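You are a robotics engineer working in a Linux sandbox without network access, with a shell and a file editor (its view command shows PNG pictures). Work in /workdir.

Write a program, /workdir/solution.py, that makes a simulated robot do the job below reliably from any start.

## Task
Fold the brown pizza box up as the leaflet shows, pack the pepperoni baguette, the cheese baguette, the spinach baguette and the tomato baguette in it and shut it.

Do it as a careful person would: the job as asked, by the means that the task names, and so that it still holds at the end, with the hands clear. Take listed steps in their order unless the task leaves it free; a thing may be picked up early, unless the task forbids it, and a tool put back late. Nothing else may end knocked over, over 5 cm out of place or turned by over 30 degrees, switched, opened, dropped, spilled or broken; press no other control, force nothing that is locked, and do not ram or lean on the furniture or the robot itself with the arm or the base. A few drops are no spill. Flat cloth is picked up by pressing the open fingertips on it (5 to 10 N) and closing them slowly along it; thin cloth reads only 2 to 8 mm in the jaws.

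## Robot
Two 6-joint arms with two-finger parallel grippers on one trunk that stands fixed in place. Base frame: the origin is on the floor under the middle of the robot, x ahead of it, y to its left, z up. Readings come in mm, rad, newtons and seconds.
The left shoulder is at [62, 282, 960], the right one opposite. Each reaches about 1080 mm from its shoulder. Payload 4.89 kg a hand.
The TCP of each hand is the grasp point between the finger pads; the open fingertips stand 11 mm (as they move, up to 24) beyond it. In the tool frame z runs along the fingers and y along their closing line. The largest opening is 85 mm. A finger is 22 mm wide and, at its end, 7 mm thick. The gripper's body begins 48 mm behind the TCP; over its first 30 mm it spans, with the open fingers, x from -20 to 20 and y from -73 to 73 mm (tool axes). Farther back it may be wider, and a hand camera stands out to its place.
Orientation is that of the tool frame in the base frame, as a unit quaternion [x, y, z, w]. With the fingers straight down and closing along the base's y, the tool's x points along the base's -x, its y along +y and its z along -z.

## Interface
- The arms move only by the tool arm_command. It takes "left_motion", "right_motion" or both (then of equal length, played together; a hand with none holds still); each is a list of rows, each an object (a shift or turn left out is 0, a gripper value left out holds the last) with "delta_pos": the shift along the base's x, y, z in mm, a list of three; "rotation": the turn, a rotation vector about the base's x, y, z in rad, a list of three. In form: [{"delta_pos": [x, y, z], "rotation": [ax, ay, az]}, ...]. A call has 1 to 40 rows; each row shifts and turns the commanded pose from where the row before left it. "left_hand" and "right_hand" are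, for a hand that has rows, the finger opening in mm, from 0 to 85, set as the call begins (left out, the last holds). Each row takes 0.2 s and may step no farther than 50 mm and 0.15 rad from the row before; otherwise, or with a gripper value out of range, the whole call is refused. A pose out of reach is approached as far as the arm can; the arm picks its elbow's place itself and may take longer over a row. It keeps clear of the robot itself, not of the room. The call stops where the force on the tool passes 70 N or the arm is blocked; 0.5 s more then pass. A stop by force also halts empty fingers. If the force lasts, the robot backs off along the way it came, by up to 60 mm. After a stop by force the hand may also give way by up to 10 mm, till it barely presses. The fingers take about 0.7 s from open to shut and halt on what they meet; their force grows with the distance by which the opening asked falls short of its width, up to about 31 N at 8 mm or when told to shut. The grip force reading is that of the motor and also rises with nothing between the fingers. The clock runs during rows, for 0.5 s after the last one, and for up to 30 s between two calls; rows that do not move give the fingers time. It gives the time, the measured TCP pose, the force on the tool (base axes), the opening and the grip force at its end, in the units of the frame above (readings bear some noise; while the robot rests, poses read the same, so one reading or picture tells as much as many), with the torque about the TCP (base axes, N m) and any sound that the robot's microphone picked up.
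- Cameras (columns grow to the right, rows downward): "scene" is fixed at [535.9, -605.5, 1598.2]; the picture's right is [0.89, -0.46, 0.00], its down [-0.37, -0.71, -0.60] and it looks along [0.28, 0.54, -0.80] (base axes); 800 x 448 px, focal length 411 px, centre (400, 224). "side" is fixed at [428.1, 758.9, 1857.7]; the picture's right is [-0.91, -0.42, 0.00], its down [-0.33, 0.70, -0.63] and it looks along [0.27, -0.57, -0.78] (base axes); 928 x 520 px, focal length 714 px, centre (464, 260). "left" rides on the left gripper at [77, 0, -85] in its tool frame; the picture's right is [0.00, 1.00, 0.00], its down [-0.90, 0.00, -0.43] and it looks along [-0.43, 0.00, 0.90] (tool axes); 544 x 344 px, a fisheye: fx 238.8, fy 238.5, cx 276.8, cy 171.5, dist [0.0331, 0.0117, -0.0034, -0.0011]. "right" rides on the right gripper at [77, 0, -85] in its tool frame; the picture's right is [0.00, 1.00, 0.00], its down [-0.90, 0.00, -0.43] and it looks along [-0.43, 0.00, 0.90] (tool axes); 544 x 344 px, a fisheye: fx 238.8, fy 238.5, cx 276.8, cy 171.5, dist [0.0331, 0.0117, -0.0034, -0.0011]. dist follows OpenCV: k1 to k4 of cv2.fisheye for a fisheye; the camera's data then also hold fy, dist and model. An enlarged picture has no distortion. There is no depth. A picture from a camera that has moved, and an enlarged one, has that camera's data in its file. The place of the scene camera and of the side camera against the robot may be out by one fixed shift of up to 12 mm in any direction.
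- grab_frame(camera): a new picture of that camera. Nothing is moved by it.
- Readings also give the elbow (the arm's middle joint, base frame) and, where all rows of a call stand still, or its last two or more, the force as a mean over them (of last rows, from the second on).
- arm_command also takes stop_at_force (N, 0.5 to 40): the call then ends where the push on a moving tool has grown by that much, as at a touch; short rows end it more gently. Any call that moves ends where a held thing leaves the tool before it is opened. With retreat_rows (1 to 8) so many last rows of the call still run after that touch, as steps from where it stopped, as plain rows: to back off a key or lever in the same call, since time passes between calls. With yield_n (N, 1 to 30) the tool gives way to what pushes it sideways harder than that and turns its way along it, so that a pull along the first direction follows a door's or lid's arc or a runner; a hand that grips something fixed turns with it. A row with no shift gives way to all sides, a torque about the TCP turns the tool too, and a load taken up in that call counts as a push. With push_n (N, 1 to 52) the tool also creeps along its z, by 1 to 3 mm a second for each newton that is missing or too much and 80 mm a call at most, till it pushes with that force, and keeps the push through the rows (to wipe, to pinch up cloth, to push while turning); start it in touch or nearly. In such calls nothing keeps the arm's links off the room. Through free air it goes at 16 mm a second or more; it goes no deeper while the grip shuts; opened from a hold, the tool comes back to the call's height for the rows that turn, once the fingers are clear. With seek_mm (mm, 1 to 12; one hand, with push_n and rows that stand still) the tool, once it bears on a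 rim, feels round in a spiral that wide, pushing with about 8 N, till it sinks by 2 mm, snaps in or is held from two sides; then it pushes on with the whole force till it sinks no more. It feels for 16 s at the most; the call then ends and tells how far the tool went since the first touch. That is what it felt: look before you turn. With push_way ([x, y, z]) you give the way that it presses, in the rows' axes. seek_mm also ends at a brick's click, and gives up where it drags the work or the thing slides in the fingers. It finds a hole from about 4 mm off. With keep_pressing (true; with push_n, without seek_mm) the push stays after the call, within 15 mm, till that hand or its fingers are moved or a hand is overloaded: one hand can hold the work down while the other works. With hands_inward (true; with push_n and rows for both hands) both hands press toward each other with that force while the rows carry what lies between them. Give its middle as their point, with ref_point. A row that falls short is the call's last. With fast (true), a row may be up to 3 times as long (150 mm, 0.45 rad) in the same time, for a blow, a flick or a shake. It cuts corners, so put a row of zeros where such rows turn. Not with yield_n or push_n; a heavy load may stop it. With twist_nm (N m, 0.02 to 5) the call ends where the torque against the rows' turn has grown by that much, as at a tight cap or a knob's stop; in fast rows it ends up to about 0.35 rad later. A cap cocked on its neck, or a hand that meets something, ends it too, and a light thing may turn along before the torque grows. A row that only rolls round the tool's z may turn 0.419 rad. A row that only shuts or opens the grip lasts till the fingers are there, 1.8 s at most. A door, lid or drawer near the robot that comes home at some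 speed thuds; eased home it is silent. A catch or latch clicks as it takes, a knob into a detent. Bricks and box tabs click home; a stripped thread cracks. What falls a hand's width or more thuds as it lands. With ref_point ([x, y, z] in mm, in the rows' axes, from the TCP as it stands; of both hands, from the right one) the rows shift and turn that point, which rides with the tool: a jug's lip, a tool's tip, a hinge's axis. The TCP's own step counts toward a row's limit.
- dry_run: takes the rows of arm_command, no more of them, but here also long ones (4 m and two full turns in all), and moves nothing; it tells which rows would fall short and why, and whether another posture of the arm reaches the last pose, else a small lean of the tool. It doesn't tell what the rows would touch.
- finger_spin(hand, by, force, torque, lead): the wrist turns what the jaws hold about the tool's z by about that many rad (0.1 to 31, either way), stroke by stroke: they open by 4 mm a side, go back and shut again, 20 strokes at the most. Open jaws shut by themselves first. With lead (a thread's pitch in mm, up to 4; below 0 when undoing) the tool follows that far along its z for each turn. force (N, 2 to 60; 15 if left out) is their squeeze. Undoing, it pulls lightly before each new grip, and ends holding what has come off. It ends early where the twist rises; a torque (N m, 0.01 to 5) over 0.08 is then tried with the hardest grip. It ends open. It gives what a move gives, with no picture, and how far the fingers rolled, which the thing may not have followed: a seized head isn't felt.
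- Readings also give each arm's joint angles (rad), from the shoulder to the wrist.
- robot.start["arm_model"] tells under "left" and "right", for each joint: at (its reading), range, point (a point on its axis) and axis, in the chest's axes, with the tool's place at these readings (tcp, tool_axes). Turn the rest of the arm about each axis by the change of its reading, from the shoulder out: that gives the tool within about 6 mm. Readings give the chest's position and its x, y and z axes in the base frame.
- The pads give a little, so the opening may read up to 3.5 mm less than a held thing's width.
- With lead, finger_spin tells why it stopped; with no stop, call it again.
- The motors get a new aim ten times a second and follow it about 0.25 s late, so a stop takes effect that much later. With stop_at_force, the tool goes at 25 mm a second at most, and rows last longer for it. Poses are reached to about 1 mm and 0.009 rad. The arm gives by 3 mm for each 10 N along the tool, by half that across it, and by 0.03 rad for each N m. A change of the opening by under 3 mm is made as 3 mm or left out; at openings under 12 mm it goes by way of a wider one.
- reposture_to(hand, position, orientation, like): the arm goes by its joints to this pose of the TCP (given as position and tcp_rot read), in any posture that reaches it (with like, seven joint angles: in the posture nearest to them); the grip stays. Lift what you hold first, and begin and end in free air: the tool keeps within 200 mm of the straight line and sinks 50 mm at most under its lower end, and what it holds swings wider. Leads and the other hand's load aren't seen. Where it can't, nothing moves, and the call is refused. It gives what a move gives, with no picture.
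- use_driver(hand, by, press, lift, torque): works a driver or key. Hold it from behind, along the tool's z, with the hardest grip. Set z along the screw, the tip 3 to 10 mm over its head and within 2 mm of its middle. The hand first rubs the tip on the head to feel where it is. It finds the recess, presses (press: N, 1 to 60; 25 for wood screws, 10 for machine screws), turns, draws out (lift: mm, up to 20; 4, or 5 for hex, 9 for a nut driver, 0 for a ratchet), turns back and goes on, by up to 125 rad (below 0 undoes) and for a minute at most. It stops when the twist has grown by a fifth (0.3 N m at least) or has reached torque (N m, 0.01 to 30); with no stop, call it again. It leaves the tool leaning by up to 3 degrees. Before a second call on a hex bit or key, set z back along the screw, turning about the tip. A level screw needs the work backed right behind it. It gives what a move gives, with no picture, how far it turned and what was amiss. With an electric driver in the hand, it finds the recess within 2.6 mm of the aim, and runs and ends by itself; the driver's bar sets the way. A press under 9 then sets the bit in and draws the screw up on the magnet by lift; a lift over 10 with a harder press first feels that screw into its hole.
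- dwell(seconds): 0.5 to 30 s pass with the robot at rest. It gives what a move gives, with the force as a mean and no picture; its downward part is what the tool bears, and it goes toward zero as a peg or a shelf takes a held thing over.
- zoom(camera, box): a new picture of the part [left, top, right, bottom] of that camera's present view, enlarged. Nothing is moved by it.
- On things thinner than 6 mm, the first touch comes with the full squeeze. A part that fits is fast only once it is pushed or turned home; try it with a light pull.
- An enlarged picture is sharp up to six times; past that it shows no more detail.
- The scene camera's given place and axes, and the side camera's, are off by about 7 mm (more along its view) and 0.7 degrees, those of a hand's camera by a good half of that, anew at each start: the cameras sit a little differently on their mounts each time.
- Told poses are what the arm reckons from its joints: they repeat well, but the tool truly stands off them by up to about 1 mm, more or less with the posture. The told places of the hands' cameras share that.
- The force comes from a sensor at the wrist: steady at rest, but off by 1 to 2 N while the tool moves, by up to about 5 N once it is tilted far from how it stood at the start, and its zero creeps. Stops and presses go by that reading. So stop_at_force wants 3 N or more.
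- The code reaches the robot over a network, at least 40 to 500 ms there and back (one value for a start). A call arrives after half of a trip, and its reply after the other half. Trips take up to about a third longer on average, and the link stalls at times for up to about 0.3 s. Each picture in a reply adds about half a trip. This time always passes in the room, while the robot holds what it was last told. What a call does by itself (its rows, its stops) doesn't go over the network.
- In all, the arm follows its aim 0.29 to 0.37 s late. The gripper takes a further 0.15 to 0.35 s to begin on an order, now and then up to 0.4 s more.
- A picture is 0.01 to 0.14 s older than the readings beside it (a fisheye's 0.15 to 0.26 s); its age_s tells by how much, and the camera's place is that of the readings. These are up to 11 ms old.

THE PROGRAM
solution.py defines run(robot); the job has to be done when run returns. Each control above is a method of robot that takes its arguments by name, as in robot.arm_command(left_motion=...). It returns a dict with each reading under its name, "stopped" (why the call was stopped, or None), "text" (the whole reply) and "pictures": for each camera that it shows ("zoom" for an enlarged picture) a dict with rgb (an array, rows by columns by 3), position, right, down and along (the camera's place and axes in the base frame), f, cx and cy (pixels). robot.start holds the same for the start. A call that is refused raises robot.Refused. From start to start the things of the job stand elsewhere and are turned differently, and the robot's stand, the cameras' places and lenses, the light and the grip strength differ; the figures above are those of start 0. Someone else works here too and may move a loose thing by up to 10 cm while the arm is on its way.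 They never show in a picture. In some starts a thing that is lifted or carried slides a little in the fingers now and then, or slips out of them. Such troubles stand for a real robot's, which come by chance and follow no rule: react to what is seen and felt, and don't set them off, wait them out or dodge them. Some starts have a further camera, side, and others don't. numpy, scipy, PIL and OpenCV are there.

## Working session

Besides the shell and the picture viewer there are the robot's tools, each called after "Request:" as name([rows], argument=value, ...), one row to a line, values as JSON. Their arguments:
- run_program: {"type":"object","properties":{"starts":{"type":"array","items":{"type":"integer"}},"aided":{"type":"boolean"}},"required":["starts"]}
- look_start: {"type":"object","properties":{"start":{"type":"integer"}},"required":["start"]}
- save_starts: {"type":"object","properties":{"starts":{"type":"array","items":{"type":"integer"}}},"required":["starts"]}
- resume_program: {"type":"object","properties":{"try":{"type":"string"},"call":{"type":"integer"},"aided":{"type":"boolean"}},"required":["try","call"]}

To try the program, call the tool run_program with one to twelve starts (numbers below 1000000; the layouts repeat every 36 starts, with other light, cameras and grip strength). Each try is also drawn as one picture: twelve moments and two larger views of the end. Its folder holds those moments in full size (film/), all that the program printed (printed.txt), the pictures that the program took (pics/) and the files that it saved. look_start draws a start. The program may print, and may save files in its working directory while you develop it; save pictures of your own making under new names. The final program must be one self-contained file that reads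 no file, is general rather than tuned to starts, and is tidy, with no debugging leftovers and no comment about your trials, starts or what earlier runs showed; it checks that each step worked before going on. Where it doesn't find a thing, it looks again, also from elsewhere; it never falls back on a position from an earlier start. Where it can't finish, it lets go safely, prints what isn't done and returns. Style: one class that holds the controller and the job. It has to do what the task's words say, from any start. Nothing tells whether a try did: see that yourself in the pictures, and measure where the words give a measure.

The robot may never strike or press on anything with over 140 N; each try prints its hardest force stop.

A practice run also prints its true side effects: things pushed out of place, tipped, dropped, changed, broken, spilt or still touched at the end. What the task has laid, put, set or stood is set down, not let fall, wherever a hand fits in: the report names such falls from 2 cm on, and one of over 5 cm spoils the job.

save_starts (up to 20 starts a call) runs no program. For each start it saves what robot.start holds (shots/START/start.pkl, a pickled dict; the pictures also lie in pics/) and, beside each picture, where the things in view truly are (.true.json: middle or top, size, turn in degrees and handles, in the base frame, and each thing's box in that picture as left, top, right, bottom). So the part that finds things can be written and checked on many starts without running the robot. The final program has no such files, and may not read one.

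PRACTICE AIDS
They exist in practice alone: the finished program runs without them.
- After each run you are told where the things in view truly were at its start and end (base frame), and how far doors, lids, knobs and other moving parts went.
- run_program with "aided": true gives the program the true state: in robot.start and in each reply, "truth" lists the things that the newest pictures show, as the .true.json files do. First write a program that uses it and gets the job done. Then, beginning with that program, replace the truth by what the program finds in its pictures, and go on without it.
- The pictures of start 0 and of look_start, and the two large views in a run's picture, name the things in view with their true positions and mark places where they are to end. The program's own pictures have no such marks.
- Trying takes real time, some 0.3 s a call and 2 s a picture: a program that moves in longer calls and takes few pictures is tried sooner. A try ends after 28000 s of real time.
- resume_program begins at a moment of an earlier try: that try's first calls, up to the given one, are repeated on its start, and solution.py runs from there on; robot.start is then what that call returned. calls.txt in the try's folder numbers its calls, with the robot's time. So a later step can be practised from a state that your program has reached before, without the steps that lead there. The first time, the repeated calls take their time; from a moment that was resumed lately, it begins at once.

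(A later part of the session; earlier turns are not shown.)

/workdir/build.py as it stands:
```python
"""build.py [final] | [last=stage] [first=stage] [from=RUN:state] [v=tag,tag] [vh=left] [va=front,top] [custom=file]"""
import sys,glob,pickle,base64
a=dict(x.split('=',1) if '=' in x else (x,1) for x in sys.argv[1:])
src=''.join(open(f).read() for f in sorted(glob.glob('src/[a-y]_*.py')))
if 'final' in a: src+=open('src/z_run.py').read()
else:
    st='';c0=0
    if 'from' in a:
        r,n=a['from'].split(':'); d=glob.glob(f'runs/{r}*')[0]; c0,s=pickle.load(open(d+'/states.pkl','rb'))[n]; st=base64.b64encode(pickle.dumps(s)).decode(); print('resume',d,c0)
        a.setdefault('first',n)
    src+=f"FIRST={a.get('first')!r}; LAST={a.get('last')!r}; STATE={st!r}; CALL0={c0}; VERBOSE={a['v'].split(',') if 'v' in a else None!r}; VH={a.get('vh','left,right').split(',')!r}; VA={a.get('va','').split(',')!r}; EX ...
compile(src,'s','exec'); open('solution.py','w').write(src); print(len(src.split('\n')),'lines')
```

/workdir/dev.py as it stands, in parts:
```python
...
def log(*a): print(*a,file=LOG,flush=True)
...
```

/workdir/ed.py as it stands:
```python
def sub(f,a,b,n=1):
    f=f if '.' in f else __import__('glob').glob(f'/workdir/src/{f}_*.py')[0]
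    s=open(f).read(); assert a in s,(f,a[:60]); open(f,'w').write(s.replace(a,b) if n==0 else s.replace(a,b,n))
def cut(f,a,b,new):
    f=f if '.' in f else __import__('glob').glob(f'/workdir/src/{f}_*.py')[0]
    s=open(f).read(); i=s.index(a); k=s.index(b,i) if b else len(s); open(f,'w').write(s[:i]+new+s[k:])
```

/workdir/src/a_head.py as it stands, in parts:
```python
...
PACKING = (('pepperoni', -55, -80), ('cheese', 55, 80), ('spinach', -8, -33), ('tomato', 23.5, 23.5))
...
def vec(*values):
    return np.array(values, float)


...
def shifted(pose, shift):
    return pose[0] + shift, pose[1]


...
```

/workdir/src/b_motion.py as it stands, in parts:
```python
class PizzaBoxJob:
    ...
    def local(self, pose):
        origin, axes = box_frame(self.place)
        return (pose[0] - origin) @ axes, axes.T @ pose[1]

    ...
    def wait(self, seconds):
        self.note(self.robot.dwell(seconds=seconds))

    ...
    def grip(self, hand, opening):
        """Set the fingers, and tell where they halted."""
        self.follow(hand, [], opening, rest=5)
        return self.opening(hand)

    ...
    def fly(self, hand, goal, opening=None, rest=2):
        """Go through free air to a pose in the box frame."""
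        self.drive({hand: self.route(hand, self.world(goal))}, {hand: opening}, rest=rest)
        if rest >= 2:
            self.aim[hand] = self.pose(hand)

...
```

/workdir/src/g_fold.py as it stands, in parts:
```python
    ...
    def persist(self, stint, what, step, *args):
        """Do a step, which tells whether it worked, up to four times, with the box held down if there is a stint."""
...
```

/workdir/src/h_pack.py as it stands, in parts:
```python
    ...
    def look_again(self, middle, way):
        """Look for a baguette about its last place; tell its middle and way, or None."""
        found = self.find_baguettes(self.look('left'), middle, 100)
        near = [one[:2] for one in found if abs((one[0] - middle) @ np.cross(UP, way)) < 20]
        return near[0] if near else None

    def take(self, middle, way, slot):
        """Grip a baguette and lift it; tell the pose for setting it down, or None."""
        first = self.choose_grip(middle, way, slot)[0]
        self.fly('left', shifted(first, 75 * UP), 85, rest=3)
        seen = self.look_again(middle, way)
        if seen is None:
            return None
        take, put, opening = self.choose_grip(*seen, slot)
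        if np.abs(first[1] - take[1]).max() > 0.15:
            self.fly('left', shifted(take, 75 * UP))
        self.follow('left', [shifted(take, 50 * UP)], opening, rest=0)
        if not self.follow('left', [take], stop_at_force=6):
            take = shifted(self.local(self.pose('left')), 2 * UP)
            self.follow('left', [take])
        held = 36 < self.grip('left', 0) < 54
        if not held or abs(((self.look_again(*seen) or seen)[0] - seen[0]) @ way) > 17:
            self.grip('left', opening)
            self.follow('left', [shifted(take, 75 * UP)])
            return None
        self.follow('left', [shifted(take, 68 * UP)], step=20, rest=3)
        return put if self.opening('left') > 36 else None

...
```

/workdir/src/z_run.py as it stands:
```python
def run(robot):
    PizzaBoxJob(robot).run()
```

```bash
cd /workdir && python - <<'E'
from ed import *
sub('h',"np.linalg.norm((self.look_again(*seen) or seen)[0] - seen[0]) > 13","abs(((self.look_again(*seen) or seen)[0] - seen[0]) @ way) > 17")
E
cat > c1.py <<'E'
_h=j.hover; done=set(); cnt=lambda:len(j.packed)
def hover(hand,pose,opening=None,load=()):
    k=cnt()
    if len(load) and k not in done:
        done.add(k)
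        if k==0: j.grip('left',70)
        if k==1:
            j.fly('left',shifted(pose,vec(-20,100,0))); j.grip('left',70)
        if k==3:
            j.fly('left',shifted(pose,vec(-14,6,0))); j.grip('left',70)
        if k!=2: j.wait(1); j.grip('left',0); log('dropped',k,[(n[:3],t['centre'],t['yaw'],t['tilt']) for n,t in j.T.items() if n.endswith(PACKING[k][0]+' baguette')])
    return _h(hand,pose,opening,load)
j.hover=hover
_c=j.choose_grip
def choose_grip(m,w,slot):
    t,p,o=_c(m,w,slot)
    if cnt()==2 and 2 not in done: t=shifted(t,30*j.local((m,np.eye(3)))[1]@w)
    return t,p,o
j.choose_grip=choose_grip
_s=j.set_down
def set_down(p):
    t=j.tag; j.tag='x' if cnt()==2 else t; r=_s(p); j.tag=t; return r
j.set_down=set_down
try:
    for kind, slot, place in PACKING: j.persist(None,kind,j.pack_one,kind,slot,place)
except Unfinished as e: log(e)
E
python build.py from=083_start11:pack_onepe v=x vh=left custom=c1.py
```

```text
resume runs/083_start11 327
1542 lines
```

```bash
cd /workdir && cat c1.py && ls runs | tail -5 && wc -l src/*.py
```

```text
_h=j.hover; done=set(); cnt=lambda:len(j.packed)
def hover(hand,pose,opening=None,load=()):
    k=cnt()
    if len(load) and k not in done:
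        done.add(k)
        if k==0: j.grip('left',70)
        if k==1:
            j.fly('left',shifted(pose,vec(-20,100,0))); j.grip('left',70)
        if k==3:
            j.fly('left',shifted(pose,vec(-14,6,0))); j.grip('left',70)
        if k!=2: j.wait(1); j.grip('left',0); log('dropped',k,[(n[:3],t['centre'],t['yaw'],t['tilt']) for n,t in j.T.items() if n.endswith(PACKING[k][0]+' baguette')])
    return _h(hand,pose,opening,load)
j.hover=hover
_c=j.choose_grip
def choose_grip(m,w,slot):
    t,p,o=_c(m,w,slot)
    if cnt()==2 and 2 not in done: t=shifted(t,30*j.local((m,np.eye(3)))[1]@w)
    return t,p,o
j.choose_grip=choose_grip
_s=j.set_down
def set_down(p):
    t=j.tag; j.tag='x' if cnt()==2 else t; r=_s(p); j.tag=t; return r
j.set_down=set_down
try:
    for kind, slot, place in PACKING: j.persist(None,kind,j.pack_one,kind,slot,place)
except Unfinished as e: log(e)
079_start5
080_start5
081_start5
082_start11
083_start11
  167 src/a_head.py
  160 src/b_motion.py
  167 src/c_vision.py
  113 src/d_scene.py
   99 src/e_plan.py
  135 src/f_paths.py
  390 src/g_fold.py
  172 src/h_pack.py
   21 src/y_job.py
    2 src/z_run.py
 1426 total
```

```bash
cd /workdir && cat src/a_head.py src/b_motion.py src/c_vision.py
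```

```text
"""Fold the pizza box as the leaflet shows, pack the four baguettes in it and shut it.

Lengths are in mm and angles in degrees.  The box frame has its origin under the middle of the
box's base, Y toward the front wall and Z up.  A pose is a pair (TCP position, rotation matrix).
"""
import contextlib
import itertools
import re

import cv2
import numpy as np
from scipy.ndimage import distance_transform_edt
from scipy.optimize import least_squares
from scipy.spatial import cKDTree
from scipy.spatial.transform import Rotation

EX, EY, UP = np.eye(3)
HANDS = ('left', 'right')
OTHER = {'left': 'right', 'right': 'left'}
SIDE = {'left': 1, 'right': -1}
TABLE = 740.0
BOARD_TOP = 8.0
GRID = np.stack(np.meshgrid(np.arange(250, 1260, 4.0), np.arange(-850, 700, 4.0), TABLE, indexing='ij'), -1)[:, :, 0]
ROOM_CORNER, ROOM_CELL, ROOM_CELLS = (200, -900, TABLE), 10.0, (125, 170, 60)
# Balls that cover a hand (middles in the tool frame), the radii of these and of the arm's, and a margin that is ample.
HAND_BALLS = ((0, 28, 5), (0, -28, 5), (0, 35, -50), (0, -35, -50), (77, 0, -85), (0, 0, -150))
RADII = np.array([22, 22, 42, 42, 30, 48, 62, 60, 62, 48, 48, 48, 62, 66, 60])
AMPLE = 25

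# The blank: parent panel, a point of the crease, the way the panel lies from it, its outline.
CARD = 3.0
PANELS = {
    'base': (None, None, None, [(-119, -86.5), (119, -86.5), (119, 86.5), (-119, 86.5)]),
    'front': ('base', (0, 86.5), (0, 1), [(-120.5, 86.5), (120.5, 86.5), (120.5, 139.5), (-120.5, 139.5)]),
    'top': ('front', (0, 139.5), (0, 1), [(-116.2, 139.5), (116.2, 139.5), (116.2, 146.2), (-116.2, 146.2)]),
    'inner': ('top', (0, 146.2), (0, 1), [(-116.2, 146.2), (116.2, 146.2), (113.3, 196.5), (-113.3, 196.5)]),
    'back': ('base', (0, -86.5), (0, -1), [(-120.5, -86.5), (120.5, -86.5), (120.5, -139.7), (-120.5, -139.7)]),
    'lid': ('back', (0, -139.7), (0, -1), [(-115, -139.7), (115, -139.7), (115, -303), (-115, -303)]),
    'flap': ('lid', (0, -303), (0, -1), [(-110, -303), (110, -303), (99.6, -346), (-99.6, -346)]),
}
for _x in (-1, 1):
    PANELS['side', _x] = ('base', (119 * _x, 0), (_x, 0),
                          [(x * _x, y) for x, y in ((119, -83.3), (172, -83.3), (172, 83.3), (119, 83.3))])
    PANELS['wing', _x] = ('lid', (114.6 * _x, 0), (_x, 0),
                          [(x * _x, y) for x, y in ((114.6, -145), (130, -151.5), (146, -168), (160, -193.6), (160, -277), (114.6, -295))])
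    PANELS['tab', _x] = ('inner', (0, 196.5), (0, 1), [(x * _x, y) for x, y in ((49, 196.5), (84, 196.5), (83, 200), (50, 200))])
    for _y in (-1, 1):
        PANELS['ear', _x, _y] = (('side', _x), (0, 83.2 * _y), (0, _y),
                                 [(x * _x, y * _y) for x, y in ((122.5, 83.2), (170, 83.2), (170, 122), (160, 142.6), (122.5, 142.6))])
CURLED = {'front': 52, 'top': 55, 'inner': 50}
LOCKED = {'front': 89.5, 'top': 81, 'inner': 99, ('side', 1): 89, ('side', -1): 89, ('ear', 1, 1): 89, ('ear', -1, 1): 89}
# Leans and heights of the hand that rocks the pinched front wall: to walk its tabs to their slots, and to sink them in.
ROCK_WIDE = ((6, 25), (12, 25), (5, 25), (0, 25))
ROCK_NARROW = ((7, 25), (2, 25), (-2, 25))
ROCK_DOWN = ((0, 21), (-4, 21), (-7, 22), (0, 25))
SHUT = {'back': 88, 'lid': 92, 'flap': 87}

# Each baguette, where across the box it is set down, and where it is then pushed to.
PACKING = (('pepperoni', -55, -80), ('cheese', 55, 80), ('spinach', -8, -33), ('tomato', 23.5, 23.5))
# Grips on a baguette, for ever longer reach: how far from its middle, the leans along and across it, and a skew.
GRIPS = ((0, 0, 0, 0), (15, 15, 0, 0), (20, 25, 0, 0), (20, 20, 10, 0), (28, 30, 10, 0), (30, 35, 10, 15), (30, 35, 10, 28))


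def vec(*values):
    return np.array(values, float)


def unit(v):
    return v / np.linalg.norm(v, axis=-1, keepdims=True)


def cos(degrees):
    return np.cos(np.radians(degrees))


def sin(degrees):
    return np.sin(np.radians(degrees))


def turn(axis, degrees):
    return Rotation.from_rotvec(np.radians(degrees) * np.asarray(axis, float)).as_matrix()


def tool_axes(fingers, camera_side):
    """The rotation of a tool whose fingers point one way and whose camera stands toward the other."""
    z = unit(fingers)
    x = unit(camera_side - z * (camera_side @ z))
    return np.column_stack([x, np.cross(z, x), z])


def leaning(toward, degrees, camera_side):
    """The rotation of a tool that points down, with its wrist leaning toward one side."""
    return tool_axes(-UP * cos(degrees) - unit(toward) * sin(degrees), camera_side)


def fingertip(opening=0, side=0):
    """In the tool frame: the end of the pad on that side, or the spot between both ends."""
    return vec(0, side * opening / 2, np.interp(opening, (0, 20, 48, 70, 85), (24.5, 24, 21, 16, 11)))


def pad_toward(way, axes, opening):
    """In the tool frame: the end of the pad that stands toward the given way."""
    return fingertip(opening, np.sign(axes[:, 1] @ way))


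def tool_pose(point, axes, tip=fingertip()):
    """The pose that puts a spot of the tool at a point."""
    return np.asarray(point, float) - axes @ tip, axes


def shifted(pose, shift):
    return pose[0] + shift, pose[1]


def box_frame(place):
    """Origin and axes of a box that stands at place = (x, y, yaw)."""
    return vec(place[0], place[1], TABLE), turn(UP, place[2])


def panel_frames(folds):
    """For each panel, the rotation and shift that take the flat blank's middle plane into the box frame."""
    frames = {'base': (np.eye(3), UP * CARD / 2)}
    for name, (parent, crease, way, _) in PANELS.items():
        if parent:
            rot, shift = frames[parent]
            fold, crease = turn((way[1], -way[0], 0), folds.get(name, 0)), vec(*crease, 0)
            frames[name] = rot @ fold, shift + rot @ (crease - fold @ crease)
    return frames


def panel_corners(folds):
    """For each panel, its corners in the box frame."""
    return [np.array([(*corner, 0) for corner in PANELS[name][3]], float) @ rot.T + shift for name, (rot, shift) in panel_frames(folds).items()]


def project(cam, points):
    """Pixels at which a fisheye camera shows the points."""
    d = (points - cam['position']) @ cam['axes']
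    r = np.hypot(d[..., 0], d[..., 1]) + 1e-9
    t = np.arctan2(r, d[..., 2])
    bent = t * np.polyval([*cam['dist'][::-1], 1], t * t)
    return cam['centre'] + cam['focal'] * d[..., :2] * (bent / r)[..., None]


def rays(cam, pixels):
    """Unit directions, in the base frame, in which a fisheye camera sees the pixels."""
    flat = (pixels - cam['centre']) / cam['focal']
    bent = t = np.linalg.norm(flat, axis=-1, keepdims=True) + 1e-9
    for _ in range(6):
        t = bent / np.polyval([*cam['dist'][::-1], 1], t * t)
    return np.concatenate([flat / bent * np.sin(t), np.cos(t)], -1) @ cam['axes'].T


def sample(image, cam, points):
    """The image's values where the points show; NaN off the picture."""
    pixels = project(cam, points).astype(np.float32)
    return cv2.remap(image, pixels[..., 0], pixels[..., 1], cv2.INTER_LINEAR, borderValue=(np.nan,) * 4)


class Unfinished(Exception):
    """A step could not be completed."""


class Blocked(Unfinished):
    """A hand met something hard or could not get to its aim."""


class PizzaBoxJob:
    """The controller of the two arms, and the job."""

    def __init__(self, robot):
        self.robot, self.reply = robot, robot.start
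        self.aim = {hand: self.pose(hand) for hand in HANDS}
        self.base = {hand: np.add(robot.start['chest position'], robot.start['arm_model'][hand]['point'][0]) for hand in HANDS}
        self.cast, self.mount = {}, {hand: np.zeros(7) for hand in HANDS}
        self.place, self.folds, self.fixed = None, {}, set()
        self.outcomes, self.stint, self.held_at = [{}], None, None
        self.clicks, self.packed = 0, []
        self.edge, self.board, self.obstacles, self.room = None, None, None, None

    # ------------------------------------------------------------------ moving the arms

    def note(self, reply):
        self.reply = reply
        self.clicks += sum(line.count('click') for line in reply['text'].split('\n') if 'heard' in line)

    def pose(self, hand):
        return vec(*self.reply[hand + '_position']), Rotation.from_quat(self.reply[hand + '_tcp_rot']).as_matrix()

    def world(self, pose):
        origin, axes = box_frame(self.place)
        return origin + axes @ pose[0], axes @ pose[1]

    def local(self, pose):
        origin, axes = box_frame(self.place)
        return (pose[0] - origin) @ axes, axes.T @ pose[1]

    def spot(self, hand, tip):
        """Where a spot of the tool is, in the box frame."""
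        position, axes = self.local(self.pose(hand))
        return position + axes @ tip

    def force(self, hand):
        """The force on the tool, in the box's axes."""
        return vec(*self.reply[hand + '_force']) @ box_frame(self.place)[1]

    def opening(self, hand):
        return self.reply[hand + '_opening']

    def wait(self, seconds):
        self.note(self.robot.dwell(seconds=seconds))

    @staticmethod
    def subdivide(start, path, step):
        """The poses and rows of short steps along a path."""
        track = []
        for position, rot in path:
            shift, swing = position - start[0], Rotation.from_matrix(rot @ start[1].T).as_rotvec()
            count = int(max(np.linalg.norm(shift) / step, np.linalg.norm(swing) / 0.13)) + 1
            row = {'delta_pos': (shift / count).tolist(), 'rotation': (swing / count).tolist()}
            track += [((start[0] + share * shift, Rotation.from_rotvec(share * swing).as_matrix() @ start[1]), row)
                      for share in np.arange(1, count + 1) / count]
            start = position, rot
        return track

    def drive(self, paths, openings=None, step=40, rest=2, **options):
        """Move the hands together along their paths (base frame); False where a touch ended that as asked."""
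        options.update({hand + '_hand': float(width) for hand, width in (openings or {}).items() if width is not None})
        paths = {hand: list(path) or [self.aim[hand]] for hand, path in paths.items()}
        for _ in range(20):
            tracks = {hand: self.subdivide(self.aim[hand], path, step) for hand, path in paths.items()}
            length = max(map(len, tracks.values())) + rest
            for track in tracks.values():
                track += [(track[-1][0], {'delta_pos': [0, 0, 0]})] * (length - len(track))
            self.note(self.robot.arm_command(**{hand + '_motion': [row for _, row in track[:40]] for hand, track in tracks.items()}, **options))
            stopped, done = self.reply['stopped'], min(length, 40)
            for hand, track in tracks.items():
                goal, reached = track[done - 1][0], self.pose(hand)
                short = f'{hand} hand out of reach' in self.reply['text']
                self.aim[hand] = reached if stopped or short or 'push_n' in options else goal
                if short and (np.linalg.norm(reached[0] - goal[0]) > 12 or np.abs(reached[1] - goal[1]).max() > 0.1):
                    raise Blocked(f'the {hand} hand fell short of its aim')
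            if stopped and 'held thing' in stopped:
                done = int(re.search(r'row (\d+)', stopped + ' row 1')[1]) - 1
            elif stopped and 'stop_at_force' in options:
                return False
            elif stopped:
                raise Blocked(stopped)
            elif done == length:
                return True
            paths = {hand: [pose for pose, _ in track[done:max(length - rest, done + 1)]] for hand, track in tracks.items()}
        raise Blocked('the hands keep being stopped')

    def follow(self, hand, path, opening=None, **options):
        """Move one hand along a path in the box frame."""
        return self.drive({hand: [self.world(pose) for pose in path]}, {hand: opening}, **options)

    def creep(self, hand, path, limit=12):
        """Move one hand slowly along a path on which it should meet little resistance."""
        if not self.follow(hand, path, stop_at_force=limit):
            raise Blocked(f'the {hand} hand met something in its way')

    def grip(self, hand, opening):
        """Set the fingers, and tell where they halted."""
        self.follow(hand, [], opening, rest=5)
        return self.opening(hand)

    def wrist(self, hand, position, fingers):
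        """The wrist's centre, the axis that the wrist rolls from, and the normal of the arm's plane."""
        centre = position - 242 * fingers
        out = centre - self.base[hand]
        heading = np.arctan2(out[..., 1], out[..., 0]) + SIDE[hand] * np.arcsin(134 / np.maximum(np.hypot(out[..., 0], out[..., 1]), 135))
        across = np.stack([-np.sin(heading), np.cos(heading), 0 * heading], -1)
        return centre, -unit(np.cross(fingers, across)), across

    def roll(self, hand, position, rot):
        zero = self.wrist(hand, position, rot[..., 2])[1]
        return np.degrees(np.arctan2((np.cross(zero, rot[..., 0]) * rot[..., 2]).sum(-1), (zero * rot[..., 0]).sum(-1)))

    def glide(self, hand, start, goal):
        """A straight path (base frame) on which the wrist rolls the way that its joint allows."""
        rolls = [self.roll(hand, *pose) for pose in (start, goal)]
        swing = abs(rolls[1] - rolls[0]) + np.degrees(np.arccos(np.clip(start[1][:, 2] @ goal[1][:, 2], -1, 1)))
        path = []
        for share in np.linspace(0, 1, int(max(np.linalg.norm(goal[0] - start[0]) / 38, swing / 6.5)) + 2)[1:]:
            position, fingers = start[0] + share * (goal[0] - start[0]), unit(start[1][:, 2] * (1 - share) + goal[1][:, 2] * share)
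            zero = self.wrist(hand, position, fingers)[1]
            path.append((position, tool_axes(fingers, turn(fingers, rolls[0] + share * (rolls[1] - rolls[0])) @ zero)))
        return path

    def route(self, hand, goal):
        """A path (base frame) through free air: straight, or by the detour that keeps best clear of the other arm."""
        start = self.aim[hand]
        straight = self.glide(hand, start, goal)
        paths = [straight]
        for share, way, lift in itertools.product((0.5, 0.15, 0.85), (0 * EX, EY * SIDE[hand], -EX, EX), (0, 110)):
            via = shifted(straight[int(share * len(straight))], 140 * way + lift * UP)
            paths.append(self.glide(hand, start, via) + self.glide(hand, via, goal))
        others = self.balls(OTHER[hand], *self.aim[OTHER[hand]])[None]
        lacks = [np.maximum(12 - self.margin(hand, *map(np.array, zip(*path)), others), 0) for path in paths]
        return paths[np.argmin([(lack ** 2).sum() + 5 * len(lack) for lack in lacks])]

    def fly(self, hand, goal, opening=None, rest=2):
        """Go through free air to a pose in the box frame."""
        self.drive({hand: self.route(hand, self.world(goal))}, {hand: opening}, rest=rest)
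        if rest >= 2:
            self.aim[hand] = self.pose(hand)

    def rise(self, hand, height):
        """Lift the TCP straight up to a height over the table."""
        position, rot = self.aim[hand]
        if position[2] < TABLE + height:
            self.drive({hand: [(vec(position[0], position[1], TABLE + height), rot)]}, rest=0)

    def park(self, hand):
        """Take a hand up and out of the other's way."""
        goal = vec(450, 400 if hand == 'left' else -540, 1080), tool_axes(-UP, -EX)
        if np.linalg.norm(self.aim[hand][0] - goal[0]) > 10:
            self.rise(hand, 300 if hand == 'right' and 'back' in self.folds else 130)
            self.drive({hand: self.route(hand, goal)})

    def look(self, hand, load=()):
        """A new view from a hand, blind where that hand or its load (corners in the tool frame) hides the scene."""
        view = self.develop(hand, self.robot.grab_frame(camera=hand)['pictures'][hand])
        self.hide_hand(view, self.pose(hand), self.opening(hand), load)
        return view

    # ------------------------------------------------------------------ seeing the box

    def develop(self, hand, picture):
        """A view: the picture with its brightness and its likeness to card, and the camera's told data."""
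        rgb = picture['rgb'].astype(np.float32)
        log = np.log(rgb + 6)
        grey = rgb.mean(2)
        if hand not in self.cast:
            neutral = (grey > 60) & (rgb.max(2) < 245)
            self.cast[hand] = np.median((log - log.mean(2, keepdims=True))[neutral], axis=0)
        log -= self.cast[hand]
        warmth = log[..., 0] - log[..., 2]
        card = np.clip(warmth / 0.55, -0.2, 1.1)
        card[cv2.blur(grey, (3, 3)) < 42] = np.nan
        cam = {'position': np.array(picture['position'], float), 'dist': list(picture['dist']),
               'axes': np.column_stack([picture[k] for k in ('right', 'down', 'along')]),
               'focal': vec(picture['f'], picture['fy']), 'centre': vec(picture['cx'], picture['cy']) - 0.5}
        return {'hand': hand, 'log': log, 'grey': grey, 'card': card, 'told': cam}

    def camera(self, view, mount=None):
        """The view's camera, corrected for how it truly sits on the hand."""
        mount = self.mount[view['hand']] if mount is None else mount
        cam = view['told']
        return dict(cam, position=cam['position'] + cam['axes'] @ mount[:3], axes=cam['axes'] @ turn(mount[3:6], 1),
                    swell=mount[6])

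    def hide_hand(self, view, pose, opening, load):
        pad, tip = opening / 2, fingertip(opening)[2]
        finger = [[(14, pad - 2, tip + 2), (14, pad + 10, tip + 2), (14, pad - 2, tip - 42), (14, pad + 17, tip - 42)],
                  [(16, pad - 2, tip - 36), (14, pad + 26, tip - 42), (20, 0, -58), (14, 66, -58)], [(32, 0, -47), (32, 42, -47), (40, 0, -70), (40, 42, -70)]]
        solids = [[(x * a, y * b, z) for x, y, z in part for a in (-1, 1)] for part in finger for b in (-1, 1)]
        hidden = np.zeros(view['card'].shape, np.uint8)
        for corners in filter(len, solids + [load]):
            points = np.concatenate([np.linspace(a, b, 6) for a, b in itertools.combinations(np.array(corners, float), 2)])
            pixels = project(self.camera(view), pose[0] + points @ pose[1].T)
            cv2.fillConvexPoly(hidden, cv2.convexHull(np.rint(pixels).astype(np.int32)), 1)
        view['hidden'] = hidden > 0
        view['card'][view['hidden']] = np.nan

    @staticmethod
    def rim(folds, step=8):
        """Points along all panels' edges in the box frame, with each edge's way, and the panel's normal and middle."""
        rows = []
        for corners, (rot, _) in zip(panel_corners(folds), panel_frames(folds).values()):
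            for a, b in zip(corners, np.roll(corners, -1, 0)):
                count = int(np.linalg.norm(b - a) / step + 0.01)
                rows += [(a + (b - a) * (k + 0.5) / count, unit(b - a), rot[:, 2], corners.mean(0)) for k in range(count)]
        return np.array(rows).transpose(1, 0, 2)

    @staticmethod
    def crossings(folds, eye, points):
        """How far along each ray from the eye, as a share of the way to its point, the first card lies."""
        nearest = np.full(len(points), np.inf)
        for name, (rot, shift) in panel_frames(folds).items():
            start, ways = (eye - shift) @ rot, (points - eye) @ rot
            outline = np.array(PANELS[name][3], float)
            sides = np.roll(outline, -1, 0) - outline
            for face in (-CARD / 2, CARD / 2):
                share = (face - start[2]) / (ways[:, 2] + 1e-9)
                off = (start[:2] + share[:, None] * ways[:, :2])[:, None] - outline
                across = sides[:, 0] * off[..., 1] - sides[:, 1] * off[..., 0]
                hit = (share > 0) & ((across >= 0).all(1) | (across <= 0).all(1))
                nearest[hit] = np.minimum(nearest[hit], share[hit])
        return nearest

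    def silhouette(self, folds, eye, step=8):
        """The box's outline as seen from the eye (box frame): which rim points, where, and the way out."""
        points, along, normal, middle = self.rim(folds, step)
        out = unit(np.cross(points - eye, along))
        out *= np.sign(((points - middle) * out).sum(1))[:, None]
        points = points + normal * np.sign((normal * out).sum(1))[:, None] * CARD / 2
        free = np.isinf(self.crossings(folds, eye, points + 2 * out)) & np.isinf(self.crossings(folds, eye, points + 9 * out))
        return free, points[free], out[free]

    def find_edges(self, view, place, folds, reach):
        """Match the box's outline to the card's edges in a view, looking so far to either side."""
        cam, (origin, axes) = self.camera(view), box_frame(place)
        free, points, out = self.silhouette(folds, (cam['position'] - origin) @ axes)
        world, out = origin + points @ axes.T, out @ axes.T
        pixel = np.linalg.norm(world - cam['position'], axis=1) / cam['focal'][0]
        steps = np.arange(-reach - 4, reach + 4.1, 0.5)
        profile = sample(view['card'], cam, world[:, None] + (pixel[:, None] * steps)[..., None] * out[:, None])
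        fall = (profile[:, :-8] - profile[:, 8:])[:, 4:-4] + 0.5 * (profile[:, :-16] - profile[:, 16:])
        score = np.nan_to_num(fall, nan=-1) * (1 - 0.3 * (steps[8:-8] / reach) ** 2)
        best = score.argmax(1)
        around = np.nan_to_num(profile)[np.arange(len(best))[:, None], best[:, None] + np.arange(2, 15)]
        drop = np.maximum(around[:, :-1] - around[:, 1:], 0) ** 2 + 1e-9
        shift = steps[best] + 1.25 + 0.5 * (drop @ np.arange(12)) / drop.sum(1)
        seen = np.isfinite(profile[:, len(steps) // 2 - 8:len(steps) // 2 + 9]).all(1)
        good = score.max(1) > 0.38
        target = project(cam, world + (pixel * shift)[:, None] * out)
        across = project(cam, world + out) - project(cam, world)
        return {'view': view, 'which': np.flatnonzero(free)[good], 'points': points[good], 'target': target[good],
                'across': (across / (across ** 2).sum(1, keepdims=True))[good], 'seen': max(seen.sum(), good.sum())}

    def misfit(self, match, place, bend=0, mount=None):
        """Distances between the matched edges and the outline of a box at that place."""
        origin, axes = box_frame(place)
        cam = self.camera(match['view'], mount)
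        pixels = project(cam, origin + (match['points'] + bend) @ axes.T)
        return ((pixels - match['target']) * match['across']).sum(1) + cam['swell'] * np.linalg.norm(match['across'], axis=1)

    def fit_box(self, views, place, folds, reaches=(14, 6, 3), doubtful=()):
        """Refine the box's place and the angles of its loose panels; also tell what share of the outline agrees."""
        place, folds = np.array(place, float), dict(folds)
        loose = [name for name in folds if name not in self.fixed]
        trust = vec(0.1, 0.1, 0.1, *(0.1 if name in doubtful else 0.4 for name in loose))
        for reach in reaches:
            matches = [self.find_edges(view, place, folds, reach) for view in views]
            if sum(len(m['points']) for m in matches) < 20:
                return place, folds, 0.0
            rim = self.rim(folds)[0]
            sway = np.array([self.rim({**folds, name: folds.get(name, 0) + 1})[0] - rim for name in loose]).reshape(-1, *rim.shape)

            def errors(x):
                bend = np.tensordot(x[3:], sway, 1)
                misfits = np.concatenate([self.misfit(m, place + x[:3], bend[m['which']]) for m in matches])
                return np.concatenate([np.sign(misfits) * reach / 3 * np.sqrt(np.log1p((3 * misfits / reach) ** 2)), trust * x])

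            fit = least_squares(errors, np.zeros(3 + len(loose)))
            place += fit.x[:3]
            folds.update({name: folds.get(name, 0) + change for name, change in zip(loose, fit.x[3:])})
        close = np.abs(fit.fun[:-len(fit.x)]) < 1.4 * reach / 3
        return place, folds, close.sum() / max(sum(m['seen'] for m in matches), 40)

    def search_box(self, views, guess, folds, span, yaws):
        """The places near a guess at which the box's outline best parts card from what lies around it."""
        ticks = np.arange(-span, span + 1, 10.0)
        shifts = np.array([(x, y, 0) for x in ticks for y in ticks])
        found = []
        for yaw in guess[2] + np.asarray(yaws):
            origin, axes = box_frame((guess[0], guess[1], yaw))
            total = np.zeros(len(shifts))
            for view in views:
                cam = self.camera(view)
                _, points, out = self.silhouette(folds, (cam['position'] - origin) @ axes, 25)
                inside, outside = (sample(view['card'], cam, shifts[:, None] + origin + (points + k * out) @ axes.T) for k in (-12, 12))
                total += np.nan_to_num(np.clip(inside, 0, 1) - np.clip(outside, 0, 1)).mean(1)
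            found.append((total.max(), *(origin + shifts[total.argmax()])[:2], yaw))
        return [vec(*row[1:]) for row in sorted(found, reverse=True)[:3]]

    def covered(self, view, place, folds):
        """The pixels of a view that the box covers."""
        cam, (origin, axes) = self.camera(view), box_frame(place)
        drawn = np.zeros(view['card'].shape, np.uint8)
        for corners in panel_corners(folds):
            outline = np.linspace(corners, np.roll(corners, -1, 0), 10, axis=1).reshape(-1, 3)
            cv2.fillPoly(drawn, [np.rint(project(cam, origin + outline @ axes.T)).astype(np.int32)], 1)
        return drawn

    def mismatch(self, view, place, folds):
        """The number of pixels in which a view and the box's silhouette disagree."""
        return np.nansum(np.abs(self.covered(view, place, folds) - np.clip(view['card'] / 0.2 - 0.5, 0, 1)))

    def calibrate(self, views):
        """Learn how the hand cameras sit from several views of the flat blank, and where that lies."""
        spread = np.tile([4, 4, 5, 0.4, 0.4, 0.4, 0.5], 2)
        for reach in (10, 4, 3):
            matches = [self.find_edges(view, self.place, {}, reach) for view in views]

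            def errors(x):
                mounts = dict(zip(HANDS, x[3:].reshape(2, 7)))
                return np.concatenate([0.3 * self.misfit(m, x[:3], 0, mounts[m['view']['hand']]) for m in matches] + [0.4 * x[3:] / spread])

            x = least_squares(errors, np.concatenate([self.place, *(self.mount[h] for h in HANDS)]), loss='soft_l1', f_scale=0.5).x
            self.place, self.mount = x[:3], dict(zip(HANDS, x[3:].reshape(2, 7)))
```

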